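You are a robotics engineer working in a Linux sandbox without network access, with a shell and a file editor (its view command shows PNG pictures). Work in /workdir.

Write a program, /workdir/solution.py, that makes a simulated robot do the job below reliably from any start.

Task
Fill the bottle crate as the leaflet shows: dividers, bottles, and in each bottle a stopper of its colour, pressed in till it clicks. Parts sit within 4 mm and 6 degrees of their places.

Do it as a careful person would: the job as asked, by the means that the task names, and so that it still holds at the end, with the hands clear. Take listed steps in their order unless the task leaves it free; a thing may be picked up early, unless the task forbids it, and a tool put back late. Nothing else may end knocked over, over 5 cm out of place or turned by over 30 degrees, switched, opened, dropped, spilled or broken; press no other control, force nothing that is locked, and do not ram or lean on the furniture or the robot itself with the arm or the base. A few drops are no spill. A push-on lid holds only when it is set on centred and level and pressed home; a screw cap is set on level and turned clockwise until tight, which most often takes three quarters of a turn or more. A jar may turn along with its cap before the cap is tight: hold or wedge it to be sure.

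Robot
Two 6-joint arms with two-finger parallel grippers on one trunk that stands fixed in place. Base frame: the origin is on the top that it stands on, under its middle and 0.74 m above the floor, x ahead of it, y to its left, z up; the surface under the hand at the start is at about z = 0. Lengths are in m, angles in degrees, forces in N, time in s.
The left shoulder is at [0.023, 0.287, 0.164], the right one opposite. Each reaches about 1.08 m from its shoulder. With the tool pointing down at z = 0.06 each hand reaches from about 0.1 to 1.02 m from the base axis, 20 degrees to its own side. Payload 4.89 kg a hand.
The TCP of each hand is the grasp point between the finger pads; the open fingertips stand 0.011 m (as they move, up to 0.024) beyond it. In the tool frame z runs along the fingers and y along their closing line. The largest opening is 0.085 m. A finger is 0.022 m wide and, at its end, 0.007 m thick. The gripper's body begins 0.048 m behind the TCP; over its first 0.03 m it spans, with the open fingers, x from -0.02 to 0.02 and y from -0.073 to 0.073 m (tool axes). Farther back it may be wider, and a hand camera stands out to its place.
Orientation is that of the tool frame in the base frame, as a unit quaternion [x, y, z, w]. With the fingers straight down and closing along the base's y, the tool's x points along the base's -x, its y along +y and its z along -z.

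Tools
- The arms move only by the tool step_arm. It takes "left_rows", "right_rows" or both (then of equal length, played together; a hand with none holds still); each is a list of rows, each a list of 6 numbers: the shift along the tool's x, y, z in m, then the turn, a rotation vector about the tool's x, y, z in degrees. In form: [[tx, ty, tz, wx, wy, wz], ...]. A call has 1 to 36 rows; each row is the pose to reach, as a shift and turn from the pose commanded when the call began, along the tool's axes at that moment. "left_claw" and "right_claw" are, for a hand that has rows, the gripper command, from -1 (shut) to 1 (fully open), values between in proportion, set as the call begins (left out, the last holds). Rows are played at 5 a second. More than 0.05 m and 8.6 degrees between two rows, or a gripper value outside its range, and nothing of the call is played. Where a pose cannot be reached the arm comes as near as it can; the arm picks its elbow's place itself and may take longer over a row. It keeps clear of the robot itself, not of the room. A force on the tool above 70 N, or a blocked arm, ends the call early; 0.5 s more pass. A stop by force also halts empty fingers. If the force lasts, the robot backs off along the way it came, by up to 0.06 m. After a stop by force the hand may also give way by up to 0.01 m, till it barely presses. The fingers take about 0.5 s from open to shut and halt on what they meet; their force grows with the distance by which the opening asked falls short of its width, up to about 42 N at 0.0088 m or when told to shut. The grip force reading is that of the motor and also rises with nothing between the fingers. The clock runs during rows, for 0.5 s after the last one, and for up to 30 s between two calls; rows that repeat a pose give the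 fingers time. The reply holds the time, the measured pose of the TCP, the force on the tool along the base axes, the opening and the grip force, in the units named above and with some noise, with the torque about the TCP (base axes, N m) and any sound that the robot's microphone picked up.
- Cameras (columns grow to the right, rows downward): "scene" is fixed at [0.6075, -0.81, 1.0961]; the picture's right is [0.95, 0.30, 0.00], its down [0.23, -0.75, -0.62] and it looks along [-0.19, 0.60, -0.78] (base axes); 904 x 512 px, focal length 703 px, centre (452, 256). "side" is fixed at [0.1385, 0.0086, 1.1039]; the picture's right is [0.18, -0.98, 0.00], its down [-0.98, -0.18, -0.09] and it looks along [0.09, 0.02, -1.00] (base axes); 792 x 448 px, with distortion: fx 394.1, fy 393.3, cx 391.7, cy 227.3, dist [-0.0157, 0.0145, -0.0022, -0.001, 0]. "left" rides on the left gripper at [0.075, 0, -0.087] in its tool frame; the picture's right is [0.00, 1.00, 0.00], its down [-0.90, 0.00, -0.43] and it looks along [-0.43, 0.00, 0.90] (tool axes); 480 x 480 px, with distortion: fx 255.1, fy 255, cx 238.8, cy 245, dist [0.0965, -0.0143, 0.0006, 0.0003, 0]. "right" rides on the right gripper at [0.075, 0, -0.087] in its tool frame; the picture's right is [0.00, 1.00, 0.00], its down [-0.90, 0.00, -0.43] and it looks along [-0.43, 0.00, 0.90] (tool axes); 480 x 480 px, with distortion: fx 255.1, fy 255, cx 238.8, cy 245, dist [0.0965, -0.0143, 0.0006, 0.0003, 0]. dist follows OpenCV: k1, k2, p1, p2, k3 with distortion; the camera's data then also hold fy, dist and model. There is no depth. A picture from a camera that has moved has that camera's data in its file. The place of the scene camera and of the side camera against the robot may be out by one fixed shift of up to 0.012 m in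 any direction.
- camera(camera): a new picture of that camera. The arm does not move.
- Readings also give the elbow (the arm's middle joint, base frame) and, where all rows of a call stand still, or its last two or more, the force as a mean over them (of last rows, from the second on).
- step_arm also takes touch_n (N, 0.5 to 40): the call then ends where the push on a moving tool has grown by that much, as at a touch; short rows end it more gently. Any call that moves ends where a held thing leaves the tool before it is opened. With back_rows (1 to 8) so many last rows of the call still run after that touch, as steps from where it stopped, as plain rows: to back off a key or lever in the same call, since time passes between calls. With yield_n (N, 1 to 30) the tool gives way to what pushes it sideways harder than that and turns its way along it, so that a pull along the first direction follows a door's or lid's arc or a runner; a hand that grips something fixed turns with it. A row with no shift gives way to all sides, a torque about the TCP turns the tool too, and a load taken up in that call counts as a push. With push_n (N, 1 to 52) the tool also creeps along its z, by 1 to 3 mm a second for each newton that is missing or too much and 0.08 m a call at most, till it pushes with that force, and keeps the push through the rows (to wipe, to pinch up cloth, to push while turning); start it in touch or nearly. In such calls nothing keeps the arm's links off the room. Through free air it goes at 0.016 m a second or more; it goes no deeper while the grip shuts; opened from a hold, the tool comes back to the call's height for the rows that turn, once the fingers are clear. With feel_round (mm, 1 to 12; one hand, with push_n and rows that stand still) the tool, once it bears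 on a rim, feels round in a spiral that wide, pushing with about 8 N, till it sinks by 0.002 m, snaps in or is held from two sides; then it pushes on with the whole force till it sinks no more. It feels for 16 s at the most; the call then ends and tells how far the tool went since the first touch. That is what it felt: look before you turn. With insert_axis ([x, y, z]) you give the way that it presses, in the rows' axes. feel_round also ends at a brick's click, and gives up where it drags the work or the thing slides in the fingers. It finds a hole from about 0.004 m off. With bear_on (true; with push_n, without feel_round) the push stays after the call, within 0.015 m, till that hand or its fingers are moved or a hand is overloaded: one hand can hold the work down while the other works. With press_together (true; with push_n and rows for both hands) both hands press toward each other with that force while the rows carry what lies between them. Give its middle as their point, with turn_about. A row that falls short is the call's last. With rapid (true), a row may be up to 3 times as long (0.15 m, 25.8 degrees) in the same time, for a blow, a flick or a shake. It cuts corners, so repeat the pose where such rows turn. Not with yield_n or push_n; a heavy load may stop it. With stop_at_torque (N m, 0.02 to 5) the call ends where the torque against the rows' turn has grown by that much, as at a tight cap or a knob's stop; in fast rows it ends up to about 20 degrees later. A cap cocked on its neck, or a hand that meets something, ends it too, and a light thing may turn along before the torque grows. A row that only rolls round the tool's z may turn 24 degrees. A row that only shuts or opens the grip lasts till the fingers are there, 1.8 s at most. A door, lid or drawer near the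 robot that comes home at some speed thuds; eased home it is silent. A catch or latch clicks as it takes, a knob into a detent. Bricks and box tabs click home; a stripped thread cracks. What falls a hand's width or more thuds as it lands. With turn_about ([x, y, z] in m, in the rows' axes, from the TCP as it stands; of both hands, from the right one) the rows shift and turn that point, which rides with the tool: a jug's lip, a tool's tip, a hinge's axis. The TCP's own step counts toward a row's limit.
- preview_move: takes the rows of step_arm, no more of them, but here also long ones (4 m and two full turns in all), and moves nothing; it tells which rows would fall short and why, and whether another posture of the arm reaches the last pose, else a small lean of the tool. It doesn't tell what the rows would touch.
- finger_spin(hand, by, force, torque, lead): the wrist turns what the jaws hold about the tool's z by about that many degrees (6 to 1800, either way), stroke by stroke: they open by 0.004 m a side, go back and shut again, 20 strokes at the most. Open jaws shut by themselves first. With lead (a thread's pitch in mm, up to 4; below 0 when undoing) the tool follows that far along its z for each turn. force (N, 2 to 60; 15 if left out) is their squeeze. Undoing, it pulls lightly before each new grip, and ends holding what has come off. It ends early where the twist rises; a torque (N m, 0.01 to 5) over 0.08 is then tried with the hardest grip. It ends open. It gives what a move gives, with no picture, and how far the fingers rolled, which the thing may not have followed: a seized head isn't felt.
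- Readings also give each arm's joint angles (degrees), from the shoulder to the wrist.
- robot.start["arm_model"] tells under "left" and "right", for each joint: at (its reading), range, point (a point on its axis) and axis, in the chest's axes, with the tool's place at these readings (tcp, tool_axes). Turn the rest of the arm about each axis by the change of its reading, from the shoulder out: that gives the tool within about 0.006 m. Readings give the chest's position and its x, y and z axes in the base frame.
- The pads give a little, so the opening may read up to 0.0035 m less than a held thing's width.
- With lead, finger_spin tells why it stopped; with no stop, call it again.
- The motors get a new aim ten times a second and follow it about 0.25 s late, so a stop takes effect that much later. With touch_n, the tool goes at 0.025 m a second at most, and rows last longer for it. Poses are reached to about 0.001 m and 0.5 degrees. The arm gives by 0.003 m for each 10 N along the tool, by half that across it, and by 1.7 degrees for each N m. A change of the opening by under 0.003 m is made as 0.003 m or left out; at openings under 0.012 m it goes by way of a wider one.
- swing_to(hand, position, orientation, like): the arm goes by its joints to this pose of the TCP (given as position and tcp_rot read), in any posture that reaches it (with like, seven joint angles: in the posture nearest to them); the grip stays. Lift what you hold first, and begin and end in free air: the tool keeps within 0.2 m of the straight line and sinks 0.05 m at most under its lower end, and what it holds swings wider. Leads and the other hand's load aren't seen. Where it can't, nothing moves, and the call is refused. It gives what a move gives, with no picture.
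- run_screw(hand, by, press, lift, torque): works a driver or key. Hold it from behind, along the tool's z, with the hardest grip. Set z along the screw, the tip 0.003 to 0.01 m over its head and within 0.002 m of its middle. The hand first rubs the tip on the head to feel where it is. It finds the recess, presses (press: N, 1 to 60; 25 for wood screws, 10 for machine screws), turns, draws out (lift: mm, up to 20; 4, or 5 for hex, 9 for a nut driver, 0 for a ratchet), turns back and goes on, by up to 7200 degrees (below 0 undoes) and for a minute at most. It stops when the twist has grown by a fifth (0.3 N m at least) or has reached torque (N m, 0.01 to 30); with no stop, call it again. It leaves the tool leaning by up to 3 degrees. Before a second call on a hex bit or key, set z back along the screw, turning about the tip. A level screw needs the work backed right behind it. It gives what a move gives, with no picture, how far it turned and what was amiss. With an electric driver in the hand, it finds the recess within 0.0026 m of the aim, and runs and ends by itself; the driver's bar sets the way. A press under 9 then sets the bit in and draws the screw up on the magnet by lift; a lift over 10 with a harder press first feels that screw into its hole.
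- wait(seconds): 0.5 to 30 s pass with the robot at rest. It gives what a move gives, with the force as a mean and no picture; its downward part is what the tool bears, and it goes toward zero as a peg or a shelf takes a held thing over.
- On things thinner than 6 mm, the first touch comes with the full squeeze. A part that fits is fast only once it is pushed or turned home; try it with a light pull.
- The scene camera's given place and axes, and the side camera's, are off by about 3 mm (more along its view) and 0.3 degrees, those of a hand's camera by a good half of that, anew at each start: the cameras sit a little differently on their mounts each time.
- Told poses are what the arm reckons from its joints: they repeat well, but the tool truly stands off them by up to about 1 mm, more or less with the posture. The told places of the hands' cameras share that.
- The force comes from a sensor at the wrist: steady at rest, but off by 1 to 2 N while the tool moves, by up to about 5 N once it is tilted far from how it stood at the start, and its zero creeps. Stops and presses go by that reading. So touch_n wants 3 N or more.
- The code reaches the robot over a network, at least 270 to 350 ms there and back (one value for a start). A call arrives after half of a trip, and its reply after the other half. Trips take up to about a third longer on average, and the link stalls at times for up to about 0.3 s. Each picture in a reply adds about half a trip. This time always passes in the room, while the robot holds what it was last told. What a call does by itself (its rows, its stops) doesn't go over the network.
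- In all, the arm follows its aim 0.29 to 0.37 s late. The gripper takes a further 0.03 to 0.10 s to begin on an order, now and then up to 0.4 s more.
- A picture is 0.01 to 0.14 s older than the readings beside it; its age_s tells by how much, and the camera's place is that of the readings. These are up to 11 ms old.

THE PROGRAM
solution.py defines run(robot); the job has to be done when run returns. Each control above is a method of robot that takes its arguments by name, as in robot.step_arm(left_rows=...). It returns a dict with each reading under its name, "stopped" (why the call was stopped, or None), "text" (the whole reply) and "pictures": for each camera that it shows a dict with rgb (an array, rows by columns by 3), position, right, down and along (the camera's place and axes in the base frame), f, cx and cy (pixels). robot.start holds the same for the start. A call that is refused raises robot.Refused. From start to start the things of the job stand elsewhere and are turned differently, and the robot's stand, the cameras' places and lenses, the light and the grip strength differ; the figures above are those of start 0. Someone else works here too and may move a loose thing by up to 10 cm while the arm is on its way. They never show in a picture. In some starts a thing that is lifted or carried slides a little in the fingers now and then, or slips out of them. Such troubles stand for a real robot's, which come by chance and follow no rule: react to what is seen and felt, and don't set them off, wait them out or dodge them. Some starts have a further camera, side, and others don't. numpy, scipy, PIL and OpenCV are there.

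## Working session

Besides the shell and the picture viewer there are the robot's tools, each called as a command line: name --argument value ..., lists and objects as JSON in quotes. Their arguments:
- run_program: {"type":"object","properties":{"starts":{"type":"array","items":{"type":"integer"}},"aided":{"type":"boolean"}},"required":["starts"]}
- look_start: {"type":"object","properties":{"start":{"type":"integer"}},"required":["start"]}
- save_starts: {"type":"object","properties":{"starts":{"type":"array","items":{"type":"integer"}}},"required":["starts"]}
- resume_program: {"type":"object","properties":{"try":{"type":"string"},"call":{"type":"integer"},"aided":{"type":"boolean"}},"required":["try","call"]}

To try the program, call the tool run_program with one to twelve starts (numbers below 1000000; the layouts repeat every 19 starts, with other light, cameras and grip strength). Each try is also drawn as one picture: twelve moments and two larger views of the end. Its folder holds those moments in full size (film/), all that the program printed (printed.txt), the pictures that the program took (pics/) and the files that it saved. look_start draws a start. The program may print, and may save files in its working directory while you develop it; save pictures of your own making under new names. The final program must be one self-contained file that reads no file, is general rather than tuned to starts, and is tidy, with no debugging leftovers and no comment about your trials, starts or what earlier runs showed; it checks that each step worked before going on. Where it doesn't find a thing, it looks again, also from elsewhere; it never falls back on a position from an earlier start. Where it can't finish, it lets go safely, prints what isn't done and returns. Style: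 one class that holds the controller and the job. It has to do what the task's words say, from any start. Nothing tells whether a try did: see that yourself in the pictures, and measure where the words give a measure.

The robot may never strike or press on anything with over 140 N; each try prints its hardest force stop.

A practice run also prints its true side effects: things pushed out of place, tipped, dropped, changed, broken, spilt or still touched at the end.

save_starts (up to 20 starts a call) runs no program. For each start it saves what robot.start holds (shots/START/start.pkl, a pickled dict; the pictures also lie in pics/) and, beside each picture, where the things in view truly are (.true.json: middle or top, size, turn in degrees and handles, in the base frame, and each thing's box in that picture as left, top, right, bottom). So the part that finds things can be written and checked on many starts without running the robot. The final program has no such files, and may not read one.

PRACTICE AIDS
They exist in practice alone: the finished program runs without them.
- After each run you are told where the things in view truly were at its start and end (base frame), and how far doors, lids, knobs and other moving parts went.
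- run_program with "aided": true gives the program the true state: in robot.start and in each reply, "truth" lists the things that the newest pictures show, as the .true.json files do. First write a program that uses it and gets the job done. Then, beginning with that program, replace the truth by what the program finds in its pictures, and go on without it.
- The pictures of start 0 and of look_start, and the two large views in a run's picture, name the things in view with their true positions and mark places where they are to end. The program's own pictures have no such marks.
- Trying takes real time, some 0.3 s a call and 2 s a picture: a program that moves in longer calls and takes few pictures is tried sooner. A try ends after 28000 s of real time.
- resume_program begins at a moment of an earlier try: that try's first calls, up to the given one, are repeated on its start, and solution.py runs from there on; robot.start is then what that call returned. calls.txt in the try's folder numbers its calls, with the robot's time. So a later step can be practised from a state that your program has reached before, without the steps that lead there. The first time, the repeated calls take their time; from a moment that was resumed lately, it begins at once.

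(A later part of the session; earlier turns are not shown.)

```bash
cd /workdir && cat src/dev_common.py src/dev_real_only.py src/dev_drop_tail.py src/90_run.py; cat story seg fk
```

```text
import pickle, time, traceback, builtins
LOG=open("log.txt","w")
def print(*a): LOG.write(" ".join(map(str,a))+"\n"); LOG.flush()
def r3(v,n=3): return np.round(np.array(v,float),n).tolist()
class Spy:
    """logs calls, keeps pictures"""
    def __init__(s,robot):
        s.r=robot; s.start=robot.start; s.Refused=robot.Refused; s.shots=[]; s.truth=robot.start.get('truth'); s.c=None; s.n=0; s.state=robot.start
    def step_arm(s,**k):
        r=s.r.step_arm(**k); s.n+=1; s.state=r
        h='left' if 'left_rows' in k else 'right'
        extra=[l for l in r['text'].split('\n') if not re.match(r'(t:|left|right|chest|truth)',l)]
        o={a:b for a,b in k.items() if 'rows' not in a}
        tgt=s.c.displaced(s.c.aim[h],np.array(k[h+'_rows'][-1])); m=s.c.pose(r[h+'_position']); m[:3,:3]=Rotation.from_quat(r[h+'_tcp_rot']).as_matrix()
        print(f"    #{s.n} t{r['t']} {h[0]} n{len(k[h+'_rows'])}",{a:round(b,2) for a,b in o.items()},r[h+'_position'],'e',r3(s.c.offset(tgt,m)*[1e3,1e3,1e3,1,1,1],1),'F',r[h+'_wrist_force'],'T',r[h+'_torque'],'w',r[h+'_gripper_width'],' | '.join(extra).replace(' hand): the force on the tool changed by as much as was asked; the commanded pose now lies on the row',') TOUCH')[:150])
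        return r
    def camera(s,camera):
        r=s.r.camera(camera=camera); s.n+=1; s.truth=r.get('truth'); c=s.c
        p=dict(r['pictures'][camera]); 
        p['rgb']=None
        L=c.held[camera]
        s.shots.append(dict(n=s.n,hand=camera,pic=p,truth=s.truth,tag=getattr(c,'tag',''),caller=[f.name for f in traceback.extract_stack()[-4:-1]],
            state={k:v for k,v in c.state.items() if k not in('pictures','truth','arm_model','text')},
            things=[(t.kind,t.colour,t.pose.copy(),t.serial) for t in c.things],flags={t.serial:(t.askew,t.measured,t.packed) for t in c.things},fallen=set(c.fallen),held=L and (L.thing.serial,L.grip.copy()),mount=c.mount[camera].copy()))
        print(f"    #{s.n} picture {len(s.shots)-1} {camera}")
        return r
    def preview_move(s,**k):
        r=s.r.preview_move(**k); s.n+=1
        if 'short' in r['text']: print('    PREVIEW',r['text'][:20],r['text'][r['text'].find('('):][:150])
        return r
    def __getattr__(s,k): return getattr(s.r,k)
def add(s,kind,colour,P):
    x=s.new_thing(kind,colour); x.pose=P; s.things.append(x); return x
class Logged:
    add=add
    def complete(s,seat):
        s.tag=f"{seat.kind} {seat.colour} {r3(seat.pose[:2,3])}"; print('STEP',s.tag,'cpu %.0f'%time.process_time()); return super().complete(seat)
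    def pick(s,o,spots): print('  pick',o.hand,o.part.kind,r3(o.part.pose[:2,3]),'lean %.0f cost %.2f'%(180-s.tilt_of(o.track[-1]),o.cost)); return super().pick(o,spots)
    def insert(s,*a): print('  insert'); return super().insert(*a)
    def put_down(s,*a): print('  put_down'); return super().put_down(*a)
    def press_home(s,*a): print('  press'); return super().press_home(*a)
def drive(robot,cls):
    spy=Spy(robot); c=cls(spy); spy.c=c
    try: c.run(); print('END t',c.state['t'],'cpu %.0f'%time.process_time())
    except Exception: print('CRASH',traceback.format_exc())
    if getattr(robot,'fake',0)!=1: pickle.dump(dict(shots=spy.shots,start=dict(robot.start)),open('shots.pkl','wb'))
    return c
class Real(Logged,CrateFiller):
    def true_of(s,thing,far=0.04):
        T=s.robot.truth or []
        C=[t for t in T if t['name'].split()[-1]==thing.kind and thing.colour in(None,t['name'].split()[0])]
        d=[s.apply(thing.pose,[0,0,t['size'][2]/2])-t['centre'] for t in C]
        if not d: return None,None
        i=int(np.argmin([np.linalg.norm(v) for v in d]))
        return (C[i],d[i]) if np.linalg.norm(d[i])<far*(2 if thing.kind=='leaflet' else 1) else (None,None)
    def err(s,thing):
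        t,d=s.true_of(thing)
        if t is None: return 'notruth'
        e=f"err {r3(d*1e3,1)} tilt {s.tilt_of(thing.pose):.1f}/{t['tilt']}"
        if thing.kind in('crate','divider'): e+=f" dyaw {(s.yaw_of(thing.pose)-t['yaw']+90)%180-90:.1f}"
        return e
    def study(s,view):
        before=list(s.things); super().study(view)
        nm=lambda x:f"{x.colour or ''} {x.kind}#{x.serial} {r3(x.pose[:2,3])}"
        for x in before:
            if x not in s.things: print('      gone',nm(x),s.err(x))
        for x in s.things:
            if x not in before: print('      new',nm(x),'askew'*x.askew,s.err(x),'GHOST' if s.robot.truth and s.true_of(x)[0] is None else '')
            elif x.askew: print('      askew',nm(x),len(x.clues),s.err(x))
    def measure(s,thing,view):
        b=thing.pose.copy(); view.share=-1; ok=super().measure(thing,view)
        print(f"  measure {thing.kind}#{thing.serial} {ok} share {view.share:.2f} moved {r3((thing.pose-b)[:3,3]*1e3,1)}",s.err(thing)); return ok
    def measure_load(s,hand,view):
        L=s.held[hand]; b=L.grip.copy(); r=super().measure_load(hand,view)
        print(f"  measure_load {L.thing.kind} share {view.share:.2f} change {r3(s.offset(b,L.grip)*[1e3,1e3,1e3,1,1,1],1)}",s.err(L.thing)); return r
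    def calibrate(s,view):
        super().calibrate(view); print('  calibrate',view.hand,'%.2f'%s.mount_trust[view.hand],r3(s.offset(s.told_mount[view.hand],s.mount[view.hand])*[1e3,1e3,1e3,1,1,1],1))
CLS=Real
def run(robot): return drive(robot,CLS)
class Drop(Real):
    ODDS=dict(divider=1,bottle=.5,stopper=.5); due=None; armed=False
    def complete(s,seat):
        if not hasattr(s,'rng'): s.rng=np.random.default_rng(int(s.robot.start['pictures']['left']['rgb'].sum()))
        s.armed=s.rng.uniform()<s.ODDS[seat.kind]; ok=super().complete(seat); print('RESULT',s.tag,ok)
        if not ok: s.withdraw()
        return ok or not any(s.held.values())
    def play(s,hand,poses,opening=None,**k):
        if s.held[hand] and s.armed and not k:
            if s.due is None: s.due=int(s.rng.integers(2,14))
            if s.due<len(poses):
                n,s.due,s.armed=s.due,None,False; L=s.held[hand]
                if n: super().play(hand,poses[:n])
                print('DROP',L.thing.kind,r3((s.aim[hand]@L.grip)[:3,3]))
                super().play(hand,poses[n:n+1],L.hold.width+.008); return super().play(hand,[s.aim[hand]]*3,0)
            s.due-=len(poses)
        return super().play(hand,poses,opening,**k)
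CLS=Drop


def run(robot):
    CrateFiller(robot).run()
#!/bin/bash
# ./story RUNDIR [regex on STEP] : short account of troubled steps
awk -v pat="$2" '/^STEP/{buf=$2" "$3": "; t=0; on=($0~pat)} 
/^DROP/{buf=buf" DROP"$3$4$5; t=1} /^Trying/{s=$0; sub(/Trying again: (the )?/,"",s); if(s!~/slipped/||!d) buf=buf" !"s; t=1} /^  pick/{buf=buf" P"substr($2,1,1) ($3==k?"":substr($3,1,1)) $7} /^  put_down/{buf=buf" put"} /^  insert/{buf=buf" ins"} /^  press/{buf=buf" press"}
/^RESULT/{if(t&&on) print buf" => "$NF; t=0} /^STEP/{} /^END|^CRASH|^Not done/{print}' $1/log.txt | sed -e 's/ out of the fingers//g' -e 's/ where it should be//g' -e 's/above its seat/above/g' -e 's/ on their way to the [a-z]*//g' | cut -c1-${3:-420}
#!/bin/bash
# ./seg RUNDIR STEPNO [lines] : perception lines of one step
awk -v n=$2 '/^STEP/{c++} c==n' runs/$1/log.txt | grep -v "^    #.* [lr] n" | sed -e 's/^ *//' -e 's/#[0-9]* picture/pic/' | tr '\n' '|' | sed -e 's/|pic/\npic/g' -e 's/  */ /g' -e 's/, /,/g' | cut -c1-${4:-260} | head -${3:-30}
#!/bin/bash
cd /workdir; export OMP_NUM_THREADS=1; ./mk truth; cp solution.py solution_fk.py
if [ $# = 0 ]; then set -- $(seq 0 18); fi
echo "$@" | tr ' ' '\n' | xargs -P2 -I{} sh -c 'timeout 150 python3 fake.py {} || echo {} TIMEOUT' 2>&1 | sort -n | sed -e 's/, cream bottle, .*green stopper//' | cut -c1-230
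```

```bash
cd /workdir && sed -n 150,185p src/10_arm.py; for s in 6 7 8; do echo "== $s"; ./story runs/015_start$s; done; ls runs/015_start9 2>/dev/null; ls runs | tail -12
```

```text
        tool = np.dstack([centres, np.broadcast_to(local[:, 3], centres.shape[:2])])
        return np.concatenate(body, axis=1), tool, links

    def arm_extent(self, hand):
        body, tool, _ = self.arm_spheres(hand, self.joints(hand), self.opening(hand))
        spheres = np.r_[body[0], tool[0]]
        return np.max(spheres[:, :2] + spheres[:, 3:], axis=0)

    @staticmethod
    def gap_to_link(spheres, start, end, radius):
        along = (end - start)[:, None]
        rel = spheres[..., :3] - start[:, None]
        share = np.clip(np.sum(rel * along, -1) / np.sum(along ** 2, -1), 0, 1)
        gaps = np.linalg.norm(rel - share[..., None] * along, axis=-1) - spheres[..., 3]
        return gaps.min(axis=1) - radius

    def room_at(self, points, ignore=()):
        """The distance from each point to the nearest thing."""
        solids = self.fixed_solids()
        for thing in self.things:
            if thing not in ignore:
                solids += self.solids_of(thing)
        return self.gap_to(points, solids)

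    @staticmethod
    def gap_to(points, solids):
        room = np.full(points.shape[:-1], np.inf)
        for frame, half, radius in solids:
            outside = np.maximum(np.abs((points - frame[:3, 3]) @ frame[:3, :3]) - half, 0)
            room = np.minimum(room, np.sqrt(np.einsum("...k,...k->...", outside, outside)) - radius)
        return room

    def clearance(self, hand, joints, opening=None, load=None, ignore=(), other=True):
        """The smallest gap to anything, for a stack of joint angles; -1 where out of reach.

        other: True for the other arm as it stands, its joint angles, or None for its foot alone.
== 6
divider None:  Prd15 ins DROP[0.47,-0.243,0.1] !divider slipped. Prd15 ins => True
divider None:  Prd18 ins DROP[0.376,-0.149,0.1] !divider slipped. Pld15 ins !divider stopped 62 mm above. ins !divider stopped 62 mm above. ins !divider stopped 27 mm above. put Prd15 ins !divider stopped 26 mm above. ins !divider stopped 25 mm above. ins !divider stopped 62 mm above. put Pld15 ins !divider stopped 29 mm above. ins !divider stopped 30 mm above. ins !divider stopped 62 mm above. put Prd15 ins !divider
bottle cream:  Prb0 ins DROP[0.365,0.107,0.02] !bottle slipped. Prb0 ins => True
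bottle red:  Prb0 ins DROP[0.259,0.202,0.029] !bottle slipped. Plb0 ins => True
bottle red:  Plb1 ins DROP[0.264,0.198,0.18] !bottle slipped. Plb1 ins => True
bottle green:  Prb0 ins DROP[0.238,0.137,0.162] !bottle slipped. Plb2 ins => True
stopper cream:  Pls0 ins DROP[0.462,-0.055,0.199] !stopper slipped. Pls15 !stopper does not show. Pls15 Pls28 !no stopper can be reached. Prs45 put Prs45 ins press => True
stopper cream:  Prb0 !bottle does not show. Prb0 !bottle does not show. Prs45 Prb0 !bottle does not show. Prb0 !bottle does not show. Prs45 Prb0 !bottle does not show. Prb0 !bottle does not show. Prs45 put Pls45 ins press => True
stopper green:  Pls0 ins DROP[0.302,-0.175,0.182] !stopper slipped. !no stopper can be reached. !no stopper can be reached. !no stopper can be reached. !no stopper can be reached. !no stopper can be reached. !no stopper can be reached. Pls0 !no stopper can be reached. !no stopper can be reached. !no stopper can be reached. !no stopper can be reached. !no stopper can be reached. !no stopper can be reached. => False
END t 1904.4 cpu 326
== 7
divider None:  Prd15 ins DROP[0.469,-0.324,0.1] !divider slipped. Prd15 ins => True
divider None:  Prd29 !no divider can be reached. !no divider can be reached. !no divider can be reached. !no divider can be reached. !no divider can be reached. !no divider can be reached. !no divider can be reached. !no divider can be reached. !no divider can be reached. !no divider can be reached. !no divider can be reached. !no divider can be reached. !no divider can be reached. => False
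bottle cream:  Prb0 ins DROP[0.103,0.095,0.127] !bottle slipped. !no bottle can be reached. Prb1 ins !bottle slipped. Prb0 ins => True
bottle red:  Prb0 ins DROP[0.191,0.062,0.074] !bottle slipped. Prb1 ins => True
bottle green:  Prb0 ins DROP[0.282,0.236,0.18] !bottle slipped. Prb15 put Plb0 ins => True
stopper cream:  Pls0 ins DROP[0.486,-0.201,0.208] !stopper slipped. Prs0 ins !stopper slipped. Pls0 put Pls45 ins press => True
stopper red:  Pls15 ins DROP[0.336,-0.25,0.02] !stopper slipped. Pls15 ins press => True
stopper red:  !no stopper can be reached. !no stopper can be reached. !no stopper can be reached. !no stopper can be reached. !no stopper can be reached. Pls15 put DROP[0.507,-0.082,0.106] !stopper slipped. !no stopper can be reached. !no stopper can be reached. !no stopper can be reached. !no stopper can be reached. !no stopper can be reached. !no stopper can be reached. !no stopper can be reached. => False
stopper green:  Pls0 ins DROP[0.157,-0.14,0.029] !stopper slipped. Pls0 ins press => True
stopper green:  Pls17 ins DROP[0.159,-0.146,0.081] !stopper slipped. Pls30 put Prs45 ins press => True
END t 1803.1 cpu 393
== 8
divider None:  Prd15 DROP[0.496,-0.253,0.029] !divider slipped. Pld17 ins => True
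divider None:  Pld15 ins DROP[0.492,-0.189,0.172] !divider slipped. Prb0 put !no divider can be reached. !no divider can be reached. Prd33 put !divider did not stay as it was set down. Prd15 !divider does not show. Prd15 put !divider did not stay as it was set down. Prd13 put Prd0 put !divider did not stay as it was set down. !no divider can be seen. !no divider can be seen. !no divider can be seen. !no divider can b
bottle cream:  Prb0 !bottle does not show. Prb0 !bottle does not show. Prb0 !bottle does not show. Plb0 !bottle does not show. Plb0 !bottle does not show. Plb0 ins => True
bottle red:  Prb0 ins DROP[0.522,0.171,0.03] !bottle slipped. Prb1 ins => True
bottle red:  Prb0 ins DROP[0.645,-0.442,0.047] !bottle slipped. Plb50 ins => True
END t 1962.9 cpu 433
log.txt
pics
printed.txt
solution.py
013_start1
013_start6
014_start0
014_start1
014_start2
014_start3
014_start4
014_start5
015_start6
015_start7
015_start8
015_start9
```

```bash
cd /workdir && cp -r src v/src_ctx7 && sed -i 's/print(.STEP.,s.tag,.cpu %.0f.%time.process_time()); return super().complete(seat)/print("STEP",s.tag,"cpu %.0f"%time.process_time()); ok=super().complete(seat); print("RESULT",s.tag,ok); return ok/' src/dev_common.py && sed -i "s/ok=super().complete(seat); print('RESULT',s.tag,ok)/ok=super().complete(seat)/" src/dev_drop_tail.py && grep -n RESULT src/dev*.py | cut -c1-200 && ./mk real
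```

```text
src/dev_common.py:38:        s.tag=f"{seat.kind} {seat.colour} {r3(seat.pose[:2,3])}"; print("STEP",s.tag,"cpu %.0f"%time.process_time()); ok=super().complete(seat); print("RESULT",s.tag,ok); return o
```

run_program --starts '[1,3,6,7,8,9,10,11]' --aided true

```text
start 1: the program ran to its end; ended at 704 s after 336 calls; force stops 0; side effects: none; picture: runs/016_start1/film.png
truly, at the start (base frame, m): slotted divider middle [0.523, -0.112, 0.044], turned -5.0 degrees; slotted divider middle [0.519, -0.168, 0.044], turned -5.0 degrees; cream liqueur bottle middle [0.208, -0.076, 0.075], turned -72.0 degrees; cream liqueur bottle middle [0.235, 0.33, 0.075], turned 3.0 degrees; red liqueur bottle middle [0.419, 0.319, 0.075], turned 69.0 degrees; red liqueur bottle middle [0.178, 0.382, 0.075], turned 176.0 degrees; green liqueur bottle middle [0.324, 0.29, 0.075], turned -178.0 degrees; green liqueur bottle middle [0.217, 0.147, 0.075], turned 85.0 degrees; cream stopper middle [0.385, -0.059, 0.015], turned -160.0 degrees; cream stopper middle [0.52, -0.259, 0.015], turned -161.0 degrees; red stopper middle [0.213, 0.021, 0.015], turned 131.0 degrees; red stopper middle [0.609, -0.033, 0.015], turned -74.0 degrees; green stopper middle [0.099, -0.113, 0.015], turned -15.0 degrees; green stopper middle [0.486, 0.109, 0.015], turned 135.0 degrees; leaflet middle [0.636, 0.218, 0.133], turned -85.0 degrees; divider rack middle [0.521, -0.14, 0.013], turned -5.0 degrees
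truly, at the end (base frame, m): slotted divider middle [0.358, 0.122, 0.04], turned 0.0 degrees; slotted divider middle [0.357, 0.059, 0.04], turned 0.0 degrees; cream liqueur bottle middle [0.389, 0.153, 0.083], turned -65.0 degrees; cream liqueur bottle middle [0.327, 0.152, 0.083], turned -17.0 degrees; red liqueur bottle middle [0.388, 0.092, 0.083], turned 42.0 degrees; red liqueur bottle middle [0.327, 0.09, 0.083], turned 168.0 degrees; green liqueur bottle middle [0.327, 0.028, 0.083], turned 170.0 degrees; green liqueur bottle middle [0.389, 0.03, 0.083], turned 50.0 degrees; cream stopper middle [0.327, 0.152, 0.159], turned 163.0 degrees; cream stopper middle [0.389, 0.153, 0.159], turned -138.0 degrees; red stopper middle [0.388, 0.092, 0.159], turned 155.0 degrees; red stopper middle [0.327, 0.09, 0.159], turned -37.0 degrees; green stopper middle [0.389, 0.03, 0.159], turned 53.0 degrees; green stopper middle [0.327, 0.028, 0.159], turned -175.0 degrees; bottle crate middle [0.358, 0.09, 0.035], turned -90.0 degrees; stopper block middle [0.314, -0.185, 0.01], turned -90.0 degrees

start 3: the program ran to its end; ended at 740 s after 364 calls; force stops 0; side effects: none; picture: runs/016_start3/film.png
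truly, at the start (base frame, m): slotted divider middle [0.415, -0.205, 0.044], turned 9.0 degrees; slotted divider middle [0.424, -0.261, 0.044], turned 9.0 degrees; cream liqueur bottle middle [0.332, 0.193, 0.075], turned 10.0 degrees; cream liqueur bottle middle [0.398, 0.319, 0.075], turned 125.0 degrees; red liqueur bottle middle [0.188, -0.002, 0.075], turned -19.0 degrees; red liqueur bottle middle [0.5, 0.101, 0.075], turned 72.0 degrees; green liqueur bottle middle [0.218, 0.11, 0.075], turned 38.0 degrees; green liqueur bottle middle [0.207, 0.3, 0.075], turned -61.0 degrees; cream stopper middle [0.337, -0.333, 0.015], turned 99.0 degrees; cream stopper middle [0.385, -0.478, 0.015], turned -125.0 degrees; red stopper middle [0.342, -0.185, 0.015], turned -169.0 degrees; red stopper middle [0.155, -0.069, 0.015], turned 4.0 degrees; green stopper middle [0.2, -0.388, 0.015], turned -123.0 degrees; green stopper middle [0.483, -0.109, 0.015], turned -160.0 degrees; leaflet middle [0.648, 0.143, 0.133], turned -91.0 degrees; bottle crate middle [0.36, -0.01, 0.035], turned -90.0 degrees
truly, at the end (base frame, m): slotted divider middle [0.359, 0.021, 0.04], turned 0.0 degrees; slotted divider middle [0.358, -0.041, 0.04], turned 0.0 degrees; cream liqueur bottle middle [0.39, 0.051, 0.083], turned -8.0 degrees; cream liqueur bottle middle [0.328, 0.051, 0.083], turned 116.0 degrees; red liqueur bottle middle [0.389, -0.01, 0.083], turned -1.0 degrees; red liqueur bottle middle [0.327, -0.01, 0.083], turned 70.0 degrees; green liqueur bottle middle [0.39, -0.071, 0.083], turned 24.0 degrees; green liqueur bottle middle [0.328, -0.073, 0.083], turned -94.0 degrees; cream stopper middle [0.328, 0.051, 0.159], turned 115.0 degrees; cream stopper middle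 [0.39, 0.051, 0.159], turned -54.0 degrees; red stopper middle [0.327, -0.01, 0.159], turned -91.0 degrees; red stopper middle [0.389, -0.01, 0.159], turned 26.0 degrees; green stopper middle [0.328, -0.073, 0.159], turned -52.0 degrees; green stopper middle [0.39, -0.071, 0.159], turned 125.0 degrees; bottle crate middle [0.358, -0.01, 0.035], turned -90.0 degrees; divider rack middle [0.42, -0.233, 0.013], turned 9.0 degrees

start 6: the program ran to its end; ended at 851 s after 419 calls; force stops 0; side effects: none; picture: runs/016_start6/film.png
truly, at the start (base frame, m): slotted divider middle [0.469, -0.242, 0.044], turned -1.0 degrees; slotted divider middle [0.468, -0.298, 0.044], turned -1.0 degrees; cream liqueur bottle middle [0.451, 0.023, 0.075], turned 23.0 degrees; cream liqueur bottle middle [0.364, 0.107, 0.075], turned 115.0 degrees; red liqueur bottle middle [0.257, 0.2, 0.075], turned -90.0 degrees; red liqueur bottle middle [0.425, 0.304, 0.075], turned 136.0 degrees; green liqueur bottle middle [0.218, 0.279, 0.075], turned 162.0 degrees; green liqueur bottle middle [0.155, -0.034, 0.075], turned 8.0 degrees; cream stopper middle [0.218, -0.504, 0.015], turned 51.0 degrees; cream stopper middle [0.46, -0.051, 0.015], turned -83.0 degrees; red stopper middle [0.399, -0.396, 0.015], turned -75.0 degrees; red stopper middle [0.111, -0.278, 0.015], turned 30.0 degrees; green stopper middle [0.084, -0.182, 0.015], turned -126.0 degrees; green stopper middle [0.364, -0.325, 0.015], turned -129.0 degrees; divider rack middle [0.468, -0.27, 0.013], turned -1.0 degrees; leaflet middle [0.608, 0.127, 0.133], turned -88.0 degrees
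truly, at the end (base frame, m): slotted divider middle [0.309, -0.03, 0.04], turned 0.0 degrees; slotted divider middle [0.309, -0.091, 0.04], turned 0.0 degrees; cream liqueur bottle middle [0.339, 0.001, 0.083], turned 25.0 degrees; cream liqueur bottle middle [0.278, 0.001, 0.083], turned 108.0 degrees; red liqueur bottle middle [0.341, -0.06, 0.083], turned -84.0 degrees; red liqueur bottle middle [0.279, -0.062, 0.083], turned 119.0 degrees; green liqueur bottle middle [0.277, -0.12, 0.083], turned 129.0 degrees; green liqueur bottle middle [0.34, -0.12, 0.083], turned 92.0 degrees; cream stopper middle [0.339, 0.001, 0.159], turned 50.0 degrees; cream stopper middle [0.278, 0.001, 0.159], turned -18.0 degrees; red stopper middle [0.341, -0.06, 0.159], turned -62.0 degrees; red stopper middle [0.279, -0.062, 0.159], turned 61.0 degrees; green stopper middle [0.277, -0.12, 0.159], turned 173.0 degrees; green stopper middle [0.34, -0.12, 0.159], turned -40.0 degrees; bottle crate middle [0.309, -0.06, 0.035], turned -90.0 degrees

start 7: the program ran to its end; ended at 712 s after 348 calls; force stops 0; side effects: none; picture: runs/016_start7/film.png
truly, at the start (base frame, m): slotted divider middle [0.487, -0.328, 0.044], turned -17.0 degrees; slotted divider middle [0.47, -0.382, 0.044], turned -17.0 degrees; cream liqueur bottle middle [0.378, 0.211, 0.075], turned -17.0 degrees; cream liqueur bottle middle [0.098, 0.083, 0.075], turned 113.0 degrees; red liqueur bottle middle [0.185, 0.053, 0.075], turned -30.0 degrees; red liqueur bottle middle [0.412, 0.052, 0.075], turned -105.0 degrees; green liqueur bottle middle [0.495, 0.024, 0.075], turned -174.0 degrees; green liqueur bottle middle [0.263, 0.26, 0.075], turned 98.0 degrees; cream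 stopper middle [0.459, -0.457, 0.015], turned -138.0 degrees; cream stopper middle [0.485, -0.201, 0.015], turned 116.0 degrees; red stopper middle [0.336, -0.25, 0.015], turned 125.0 degrees; red stopper middle [0.447, -0.257, 0.015], turned 34.0 degrees; green stopper middle [0.155, -0.138, 0.015], turned -14.0 degrees; green stopper middle [0.265, -0.256, 0.015], turned 58.0 degrees; leaflet middle [0.661, 0.035, 0.133], turned -94.0 degrees; divider rack middle [0.478, -0.355, 0.013], turned -17.0 degrees
truly, at the end (base frame, m): slotted divider middle [0.359, -0.14, 0.04], turned 0.0 degrees; slotted divider middle [0.359, -0.078, 0.04], turned 0.0 degrees; cream liqueur bottle middle [0.33, -0.047, 0.083], turned -25.0 degrees; cream liqueur bottle middle [0.39, -0.047, 0.083], turned 75.0 degrees; red liqueur bottle middle [0.328, -0.109, 0.083], turned -31.0 degrees; red liqueur bottle middle [0.39, -0.108, 0.083], turned -114.0 degrees; green liqueur bottle middle [0.391, -0.171, 0.083], turned -179.0 degrees; green liqueur bottle middle [0.33, -0.171, 0.083], turned 52.0 degrees; cream stopper middle [0.39, -0.047, 0.159], turned -74.0 degrees; cream stopper middle [0.33, -0.047, 0.159], turned 139.0 degrees; red stopper middle [0.328, -0.109, 0.159], turned 75.0 degrees; red stopper middle [0.39, -0.108, 0.159], turned 67.0 degrees; green stopper middle [0.391, -0.171, 0.159], turned 5.0 degrees; green stopper middle [0.33, -0.171, 0.159], turned 19.0 degrees; bottle crate middle [0.359, -0.109, 0.035], turned -90.0 degrees

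start 8: the program ran to its end; ended at 952 s after 435 calls; force stops 0; side effects: none; picture: runs/016_start8/film.png
truly, at the start (base frame, m): slotted divider middle [0.498, -0.195, 0.044], turned -2.0 degrees; slotted divider middle [0.496, -0.251, 0.044], turned -2.0 degrees; cream liqueur bottle middle [0.225, 0.37, 0.075], turned -14.0 degrees; cream liqueur bottle middle [0.288, 0.224, 0.075], turned -92.0 degrees; red liqueur bottle middle [0.521, 0.171, 0.075], turned 83.0 degrees; red liqueur bottle middle [0.501, -0.101, 0.075], turned -32.0 degrees; green liqueur bottle middle [0.213, 0.149, 0.075], turned -115.0 degrees; green liqueur bottle middle [0.424, 0.494, 0.075], turned -165.0 degrees; cream stopper middle [0.226, -0.397, 0.015], turned 91.0 degrees; cream stopper middle [0.138, -0.233, 0.015], turned 110.0 degrees; red stopper middle [0.534, -0.32, 0.015], turned -111.0 degrees; red stopper middle [0.191, -0.091, 0.015], turned 67.0 degrees; green stopper middle [0.048, -0.192, 0.015], turned -46.0 degrees; green stopper middle [0.25, -0.143, 0.015], turned 24.0 degrees; leaflet middle [0.661, 0.143, 0.133], turned -90.0 degrees; bottle crate middle [0.36, -0.01, 0.035], turned -90.0 degrees
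truly, at the end (base frame, m): slotted divider middle [0.359, -0.042, 0.04], turned 180.0 degrees; slotted divider middle [0.359, 0.02, 0.04], turned 0.0 degrees; cream liqueur bottle middle [0.329, 0.05, 0.083], turned -42.0 degrees; cream liqueur bottle middle [0.393, 0.052, 0.083], turned -110.0 degrees; red liqueur bottle middle [0.328, -0.013, 0.083], turned 72.0 degrees; red liqueur bottle middle [0.39, -0.014, 0.083], turned -60.0 degrees; green liqueur bottle middle [0.329, -0.074, 0.083], turned 96.0 degrees; green liqueur bottle middle [0.39, -0.073, 0.083], turned 110.0 degrees; cream stopper middle [0.393, 0.052, 0.159], turned 74.0 degrees; cream stopper middle [0.329, 0.05, 0.159], turned 59.0 degrees; red stopper middle [0.328, -0.013, 0.159], turned -89.0 degrees; red stopper middle [0.39, -0.014, 0.159], turned 61.0 degrees; green stopper middle [0.39, -0.073, 0.159], turned -29.0 degrees; green stopper middle [0.329, -0.074, 0.159], turned 60.0 degrees; bottle crate middle [0.359, -0.011, 0.035], turned -90.0 degrees

start 9: the program ran to its end; ended at 651 s after 313 calls; force stops 0; side effects: none; picture: runs/016_start9/film.png
truly, at the start (base frame, m): slotted divider middle [0.563, -0.182, 0.044], turned 29.0 degrees; slotted divider middle [0.59, -0.231, 0.044], turned 29.0 degrees; cream liqueur bottle middle [0.162, -0.15, 0.075], turned -94.0 degrees; cream liqueur bottle middle [0.458, 0.362, 0.075], turned -156.0 degrees; red liqueur bottle middle [0.267, 0.269, 0.075], turned -49.0 degrees; red liqueur bottle middle [0.434, 0.248, 0.075], turned -76.0 degrees; green liqueur bottle middle [0.424, 0.17, 0.075], turned -179.0 degrees; green liqueur bottle middle [0.191, -0.043, 0.075], turned 130.0 degrees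; cream stopper middle [0.404, -0.161, 0.015], turned 113.0 degrees; cream stopper middle [0.282, -0.16, 0.015], turned -46.0 degrees; red stopper middle [0.489, -0.329, 0.015], turned -101.0 degrees; red stopper middle [0.112, -0.309, 0.015], turned 157.0 degrees; green stopper middle [0.552, -0.106, 0.015], turned 106.0 degrees; green stopper middle [0.199, -0.218, 0.015], turned -14.0 degrees; divider rack middle [0.576, -0.207, 0.013], turned 29.0 degrees; leaflet middle [0.631, 0.19, 0.133], turned -86.0 degrees
truly, at the end (base frame, m): slotted divider middle [0.359, 0.021, 0.04], turned 0.0 degrees; slotted divider middle [0.359, -0.042, 0.04], turned 0.0 degrees; cream liqueur bottle middle [0.392, 0.05, 0.083], turned -54.0 degrees; cream liqueur bottle middle [0.328, 0.052, 0.083], turned 162.0 degrees; red liqueur bottle middle [0.329, -0.01, 0.083], turned -60.0 degrees; red liqueur bottle middle [0.393, -0.012, 0.083], turned -92.0 degrees; green liqueur bottle middle [0.33, -0.072, 0.083], turned 155.0 degrees; green liqueur bottle middle [0.392, -0.073, 0.083], turned 150.0 degrees; cream stopper middle [0.328, 0.052, 0.159], turned 59.0 degrees; cream stopper middle [0.392, 0.05, 0.159], turned 19.0 degrees; red stopper middle [0.393, -0.012, 0.159], turned -85.0 degrees; red stopper middle [0.329, -0.01, 0.159], turned 177.0 degrees; green stopper middle [0.392, -0.073, 0.159], turned 96.0 degrees; green stopper middle [0.33, -0.072, 0.159], turned 26.0 degrees; bottle crate middle [0.359, -0.01, 0.035], turned -90.0 degrees; boldo box middle [0.33, -1.04, 0.015], turned -82.0 degrees

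start 10: the program ran to its end; ended at 716 s after 325 calls; force stops 0; side effects: none; picture: runs/016_start10/film.png
truly, at the start (base frame, m): slotted divider middle [0.563, -0.244, 0.044], turned 13.0 degrees; slotted divider middle [0.576, -0.298, 0.044], turned 13.0 degrees; cream liqueur bottle middle [0.229, -0.024, 0.075], turned 110.0 degrees; cream liqueur bottle middle [0.382, 0.252, 0.075], turned 94.0 degrees; red liqueur bottle middle [0.228, 0.247, 0.075], turned -38.0 degrees; red liqueur bottle middle [0.499, 0.069, 0.075], turned -14.0 degrees; green liqueur bottle middle [0.254, 0.332, 0.075], turned 105.0 degrees; green liqueur bottle middle [0.337, 0.056, 0.075], turned -89.0 degrees; cream stopper middle [0.449, -0.283, 0.015], turned -73.0 degrees; cream stopper middle [0.21, -0.387, 0.015], turned -159.0 degrees; red stopper middle [0.462, -0.376, 0.015], turned -59.0 degrees; red stopper middle [0.485, -0.053, 0.015], turned 162.0 degrees; green stopper middle [0.328, -0.531, 0.015], turned -14.0 degrees; green stopper middle [0.229, -0.197, 0.015], turned -29.0 degrees; leaflet middle [0.658, 0.058, 0.133], turned -87.0 degrees; divider rack middle [0.57, -0.271, 0.013], turned 13.0 degrees
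truly, at the end (base frame, m): slotted divider middle [0.365, -0.077, 0.04], turned 0.0 degrees; slotted divider middle [0.366, -0.139, 0.04], turned -180.0 degrees; cream liqueur bottle middle [0.397, -0.046, 0.083], turned 128.0 degrees; cream liqueur bottle middle [0.335, -0.046, 0.083], turned 63.0 degrees; red liqueur bottle middle [0.335, -0.109, 0.083], turned -65.0 degrees; red liqueur bottle middle [0.399, -0.108, 0.083], turned 7.0 degrees; green liqueur bottle middle [0.336, -0.17, 0.083], turned 16.0 degrees; green liqueur bottle middle [0.399, -0.17, 0.083], turned -98.0 degrees; cream stopper middle [0.397, -0.046, 0.159], turned -93.0 degrees; cream stopper middle [0.335, -0.046, 0.159], turned -180.0 degrees; red stopper middle [0.399, -0.108, 0.159], turned -45.0 degrees; red stopper middle [0.335, -0.109, 0.159], turned 178.0 degrees; green stopper middle [0.336, -0.17, 0.159], turned 100.0 degrees; green stopper middle [0.399, -0.17, 0.159], turned 39.0 degrees; bottle crate middle [0.365, -0.108, 0.035], turned -90.0 degrees; stopper block middle [0.314, -0.385, 0.01], turned -90.0 degrees

start 11: the program ran to its end; ended at 150 s after 70 calls; force stops 0; side effects: crate divider0 is still touched; picture: runs/016_start11/film.png
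truly, at the start (base frame, m): slotted divider middle [0.565, -0.188, 0.044], turned -12.0 degrees; slotted divider middle [0.554, -0.243, 0.044], turned -12.0 degrees; cream liqueur bottle middle [0.446, 0.284, 0.075], turned 38.0 degrees; cream liqueur bottle middle [0.513, 0.066, 0.075], turned 7.0 degrees; red liqueur bottle middle [0.143, 0.134, 0.075], turned 86.0 degrees; red liqueur bottle middle [0.359, 0.197, 0.075], turned 36.0 degrees; green liqueur bottle middle [0.255, 0.25, 0.075], turned -46.0 degrees; green liqueur bottle middle [0.381, 0.383, 0.075], turned 115.0 degrees; cream stopper middle [0.203, -0.07, 0.015], turned 29.0 degrees; cream stopper middle [0.444, -0.207, 0.015], turned 24.0 degrees; red stopper middle [0.182, -0.162, 0.015], turned -48.0 degrees; red stopper middle [0.49, -0.417, 0.015], turned -81.0 degrees; green stopper middle [0.189, -0.337, 0.015], turned -101.0 degrees; green stopper middle [0.554, -0.364, 0.015], turned -123.0 degrees; leaflet middle [0.673, 0.106, 0.133], turned -91.0 degrees; divider rack middle [0.56, -0.215, 0.013], turned -12.0 degrees
truly, at the end (base frame, m): slotted divider middle [0.565, -0.189, 0.111], turned -12.0 degrees; slotted divider middle [0.358, 0.021, 0.04], turned 0.0 degrees; cream liqueur bottle middle [0.446, 0.284, 0.075], turned 38.0 degrees; cream liqueur bottle middle [0.513, 0.066, 0.075], turned 7.0 degrees; red liqueur bottle middle [0.143, 0.134, 0.075], turned 86.0 degrees; red liqueur bottle middle [0.359, 0.197, 0.075], turned 36.0 degrees; green liqueur bottle middle [0.255, 0.25, 0.075], turned -46.0 degrees; green liqueur bottle middle [0.381, 0.383, 0.075], turned 115.0 degrees; cream stopper middle [0.203, -0.07, 0.015], turned 29.0 degrees; cream stopper middle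 [0.444, -0.207, 0.015], turned 24.0 degrees; red stopper middle [0.182, -0.162, 0.015], turned -48.0 degrees; red stopper middle [0.49, -0.417, 0.015], turned -81.0 degrees; green stopper middle [0.189, -0.337, 0.015], turned -101.0 degrees; green stopper middle [0.554, -0.364, 0.015], turned -123.0 degrees; divider rack middle [0.56, -0.215, 0.013], turned -12.0 degrees; bottle crate middle [0.358, -0.01, 0.035], turned -90.0 degrees
```

```bash
cd /workdir; for s in 1 3 6 7 8 9 10 11; do echo "== $s"; ./story runs/016_start$s "" 600; done; tail -30 runs/016_start11/log.txt | cut -c1-260
```

```text
== 1
END t 704.1 cpu 56
== 3
END t 739.1 cpu 68
== 6
bottle green:  Prb0 ins !bottle stopped 20 mm above. ins !bottle stopped 21 mm above. ins !bottle stopped 22 mm above. put Prb0 ins => True
stopper cream:  Prs0 !fingers did not close on the stopper. Prs0 !stopper does not show. Pls15 ins press => True
stopper green:  Pls0 ins !stopper slipped. Pls0 ins press => True
END t 850.1 cpu 71
== 7
bottle red:  Prb0 ins !bottle slipped. Plb1 ins => True
END t 711.4 cpu 61
== 8
divider None:  Prd15 ins !divider stopped 62 mm above. ins !divider stopped 62 mm above. ins !divider stopped 62 mm above. put Pld15 ins => True
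bottle green:  Prb0 ins !bottle slipped. Plb0 ins => True
stopper cream:  Pls0 ins !stopper slipped. Pls0 ins press => True
END t 951.0 cpu 82
== 9
END t 650.5 cpu 50
== 10
divider None:  Pld15 ins !divider stopped 62 mm above. ins => True
END t 715.5 cpu 49
== 11
divider None:  Pld0 Prb0 !bottle does not show. Prb0 !bottle does not show. Prd15 ins => True
divider None:  Prd15 ins !no free way to the divider's seat. ins !no free way to the divider's seat. ins !no free way to the divider's seat. put !there is no way to put the divider down. put !there is no way to put the divider down. put !there is no way to put the divider down. put !there is no way to put the divider down. put !there is no way to put the divider down. put !there is no way to put the divider down. put !there is no way to put the divider down. put !there is no way to put the divider down. put !there is no way to put the divider down. put !there is no way to put the divider down.
Not done: divider, cream bottle, cream bottle, red bottle, red bottle, green bottle, green bottle, cream stopper, cream stopper, red stopper, red stopper, green stopper, green stopper.
END t 150.0 cpu 32
Trying again: no free way to the divider's seat.
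  insert
Trying again: no free way to the divider's seat.
  put_down
Trying again: there is no way to put the divider down.
  put_down
Trying again: there is no way to put the divider down.
  put_down
Trying again: there is no way to put the divider down.
  put_down
Trying again: there is no way to put the divider down.
  put_down
Trying again: there is no way to put the divider down.
  put_down
Trying again: there is no way to put the divider down.
  put_down
Trying again: there is no way to put the divider down.
  put_down
Trying again: there is no way to put the divider down.
  put_down
Trying again: there is no way to put the divider down.
  put_down
Trying again: there is no way to put the divider down.
RESULT divider None [0.031, 0.0] False
    #69 t148.8 l n3 {'left_claw': -0.15} [0.5557, 0.148, 0.5281] e [-0.5, 0.2, 0.4, 0.0, -0.2, 0.2] F [0.5, -0.2, 0.2] T [0.02, 0.04, 0.01] w 0.0364 
    #70 t150.0 l n1 {} [0.5557, 0.148, 0.528] e [-0.5, 0.2, 0.5, 0.0, -0.2, 0.2] F [0.7, 0.0, 0.2] T [-0.01, 0.06, 0.01] w 0.0364 
  put_down
The right hand could not be withdrawn: there is no way to put the divider down.
Not done: divider, cream bottle, cream bottle, red bottle, red bottle, green bottle, green bottle, cream stopper, cream stopper, red stopper, red stopper, green stopper, green stopper.
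END t 150.0 cpu 32
```

```bash
cd /workdir && grep -v "^Trying\|put_down" runs/016_start11/log.txt | sed -n '1,400p' | grep -v "^    #.* [lr] n" | cut -c1-150 | head -120
```

```text
    #3 picture 0 left
  calibrate left 0.96 [1.1, 2.0, -1.3, -0.0, -0.0, 0.0]
      new red bottle#0 [0.143, 0.134]  err [0.3, 0.1, 0.0] tilt 0.0/0 
      new red bottle#2 [0.357, 0.198]  err [-2.5, 1.2, -0.0] tilt 0.0/0 
      new green bottle#4 [0.251, 0.252]  err [-3.7, 2.2, 0.0] tilt 0.0/0 
      new green bottle#5 [0.38, 0.384]  err [-1.0, 0.7, -0.0] tilt 0.0/0 
      new  crate#8 [0.359, -0.004]  err [-1.2, 5.9, 0.0] tilt 0.0/0 dyaw 7.1 
      new cream bottle#15 [0.444, 0.285]  err [-1.7, 1.0, 0.0] tilt 0.0/0 
      new cream bottle#19 [0.514, 0.066]  err [1.3, -0.0, -0.0] tilt 0.0/0 
      new cream stopper#27 [0.203, -0.069]  err [0.1, 1.0, 0.0] tilt 0.0/0 
      new red stopper#29 [0.181, -0.159]  err [-1.4, 2.7, -0.0] tilt 0.0/0 
    #6 picture 1 right
  calibrate right 0.94 [1.9, 0.4, -1.9, -0.0, -0.0, 0.1]
      new  divider#39 [0.567, -0.188]  err [1.9, 0.1, -0.0] tilt 0.0/0 dyaw 0.5 
      new  block#42 [0.314, -0.284]  err [-0.0, 0.7, -0.0] tilt 0.0/0 
      new cream bottle#48 [0.523, -0.228]  notruth GHOST
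      new cream stopper#61 [0.444, -0.208]  err [-0.1, -1.4, -0.0] tilt 0.0/0 
      new red stopper#63 [0.49, -0.42]  err [0.4, -3.3, 0.0] tilt 0.0/0 
      new green stopper#65 [0.187, -0.338]  err [-1.6, -1.1, 0.0] tilt 0.0/0 
      new green stopper#66 [0.555, -0.364]  err [0.5, -0.4, 0.0] tilt 0.0/0 
    #9 picture 2 left
      new  leaflet#93 [0.668, 0.108]  err [-5.1, 2.3, -0.5] tilt 0.0/0 
    #12 picture 3 right
      new  divider#104 [0.558, -0.239]  err [4.2, 3.6, 0.0] tilt 0.0/0 dyaw 0.8 
    #15 picture 4 right
    #18 picture 5 left
    #21 picture 6 right
STEP divider None [-0.031, 0.0] cpu 9
  pick left divider [0.567, -0.188] lean 0 cost 2.93
    #24 picture 7 left
      new cream bottle#215 [0.588, -0.217]  notruth GHOST
  measure divider#39 True share 0.91 moved [-1.6, 0.4, 0.0] err [-0.1, 1.9, -0.0] tilt 0.0/0 dyaw 0.8
  pick right bottle [0.523, -0.228] lean 0 cost 1.05
    #30 picture 8 right
  measure bottle#48 False share 0.32 moved [0.0, 0.0, 0.0] notruth
  pick right bottle [0.523, -0.228] lean 0 cost 0.82
    #35 picture 9 right
  measure bottle#48 False share 0.37 moved [0.0, 0.0, 0.0] notruth
  pick right divider [0.553, -0.24] lean 15 cost 2.43
    #42 picture 10 right
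      new  rack#291 [0.559, -0.214]  err [-1.2, 0.6, 0.0] tilt 0.0/0 
  measure divider#104 True share 0.91 moved [2.2, -1.5, 0.0] err [1.3, -0.1, 0.0] tilt 0.0/0 dyaw 0.4
  insert
    #51 picture 11 right
  measure crate#8 True share 0.91 moved [-0.1, -0.6, 0.0] err [0.3, -0.1, 0.0] tilt 0.0/0 dyaw -0.1
  measure_load divider share 0.84 change [0.0, 0.1, 0.2, 0.2, -0.1, 0.0] err [1.1, 0.3, 0.9] tilt 0.3/0 dyaw -0.2
    #59 picture 12 right
  measure divider#104 True share 0.95 moved [-4.2, -0.6, 0.0] err [-1.8, -0.7, 0.0] tilt 0.0/0 dyaw -0.1
RESULT divider None [-0.031, 0.0] True
STEP divider None [0.031, 0.0] cpu 21
  pick right divider [0.565, -0.186] lean 15 cost 2.40
    #62 picture 13 right
  measure divider#39 True share 0.85 moved [-0.5, -0.6, 0.0] err [0.7, -0.2, -0.0] tilt 0.0/0 dyaw -0.0
  insert
  insert
  insert
RESULT divider None [0.031, 0.0] False
The right hand could not be withdrawn: there is no way to put the divider down.
Not done: divider, cream bottle, cream bottle, red bottle, red bottle, green bottle, green bottle, cream stopper, cream stopper, red stopper, red stop
END t 150.0 cpu 32
```

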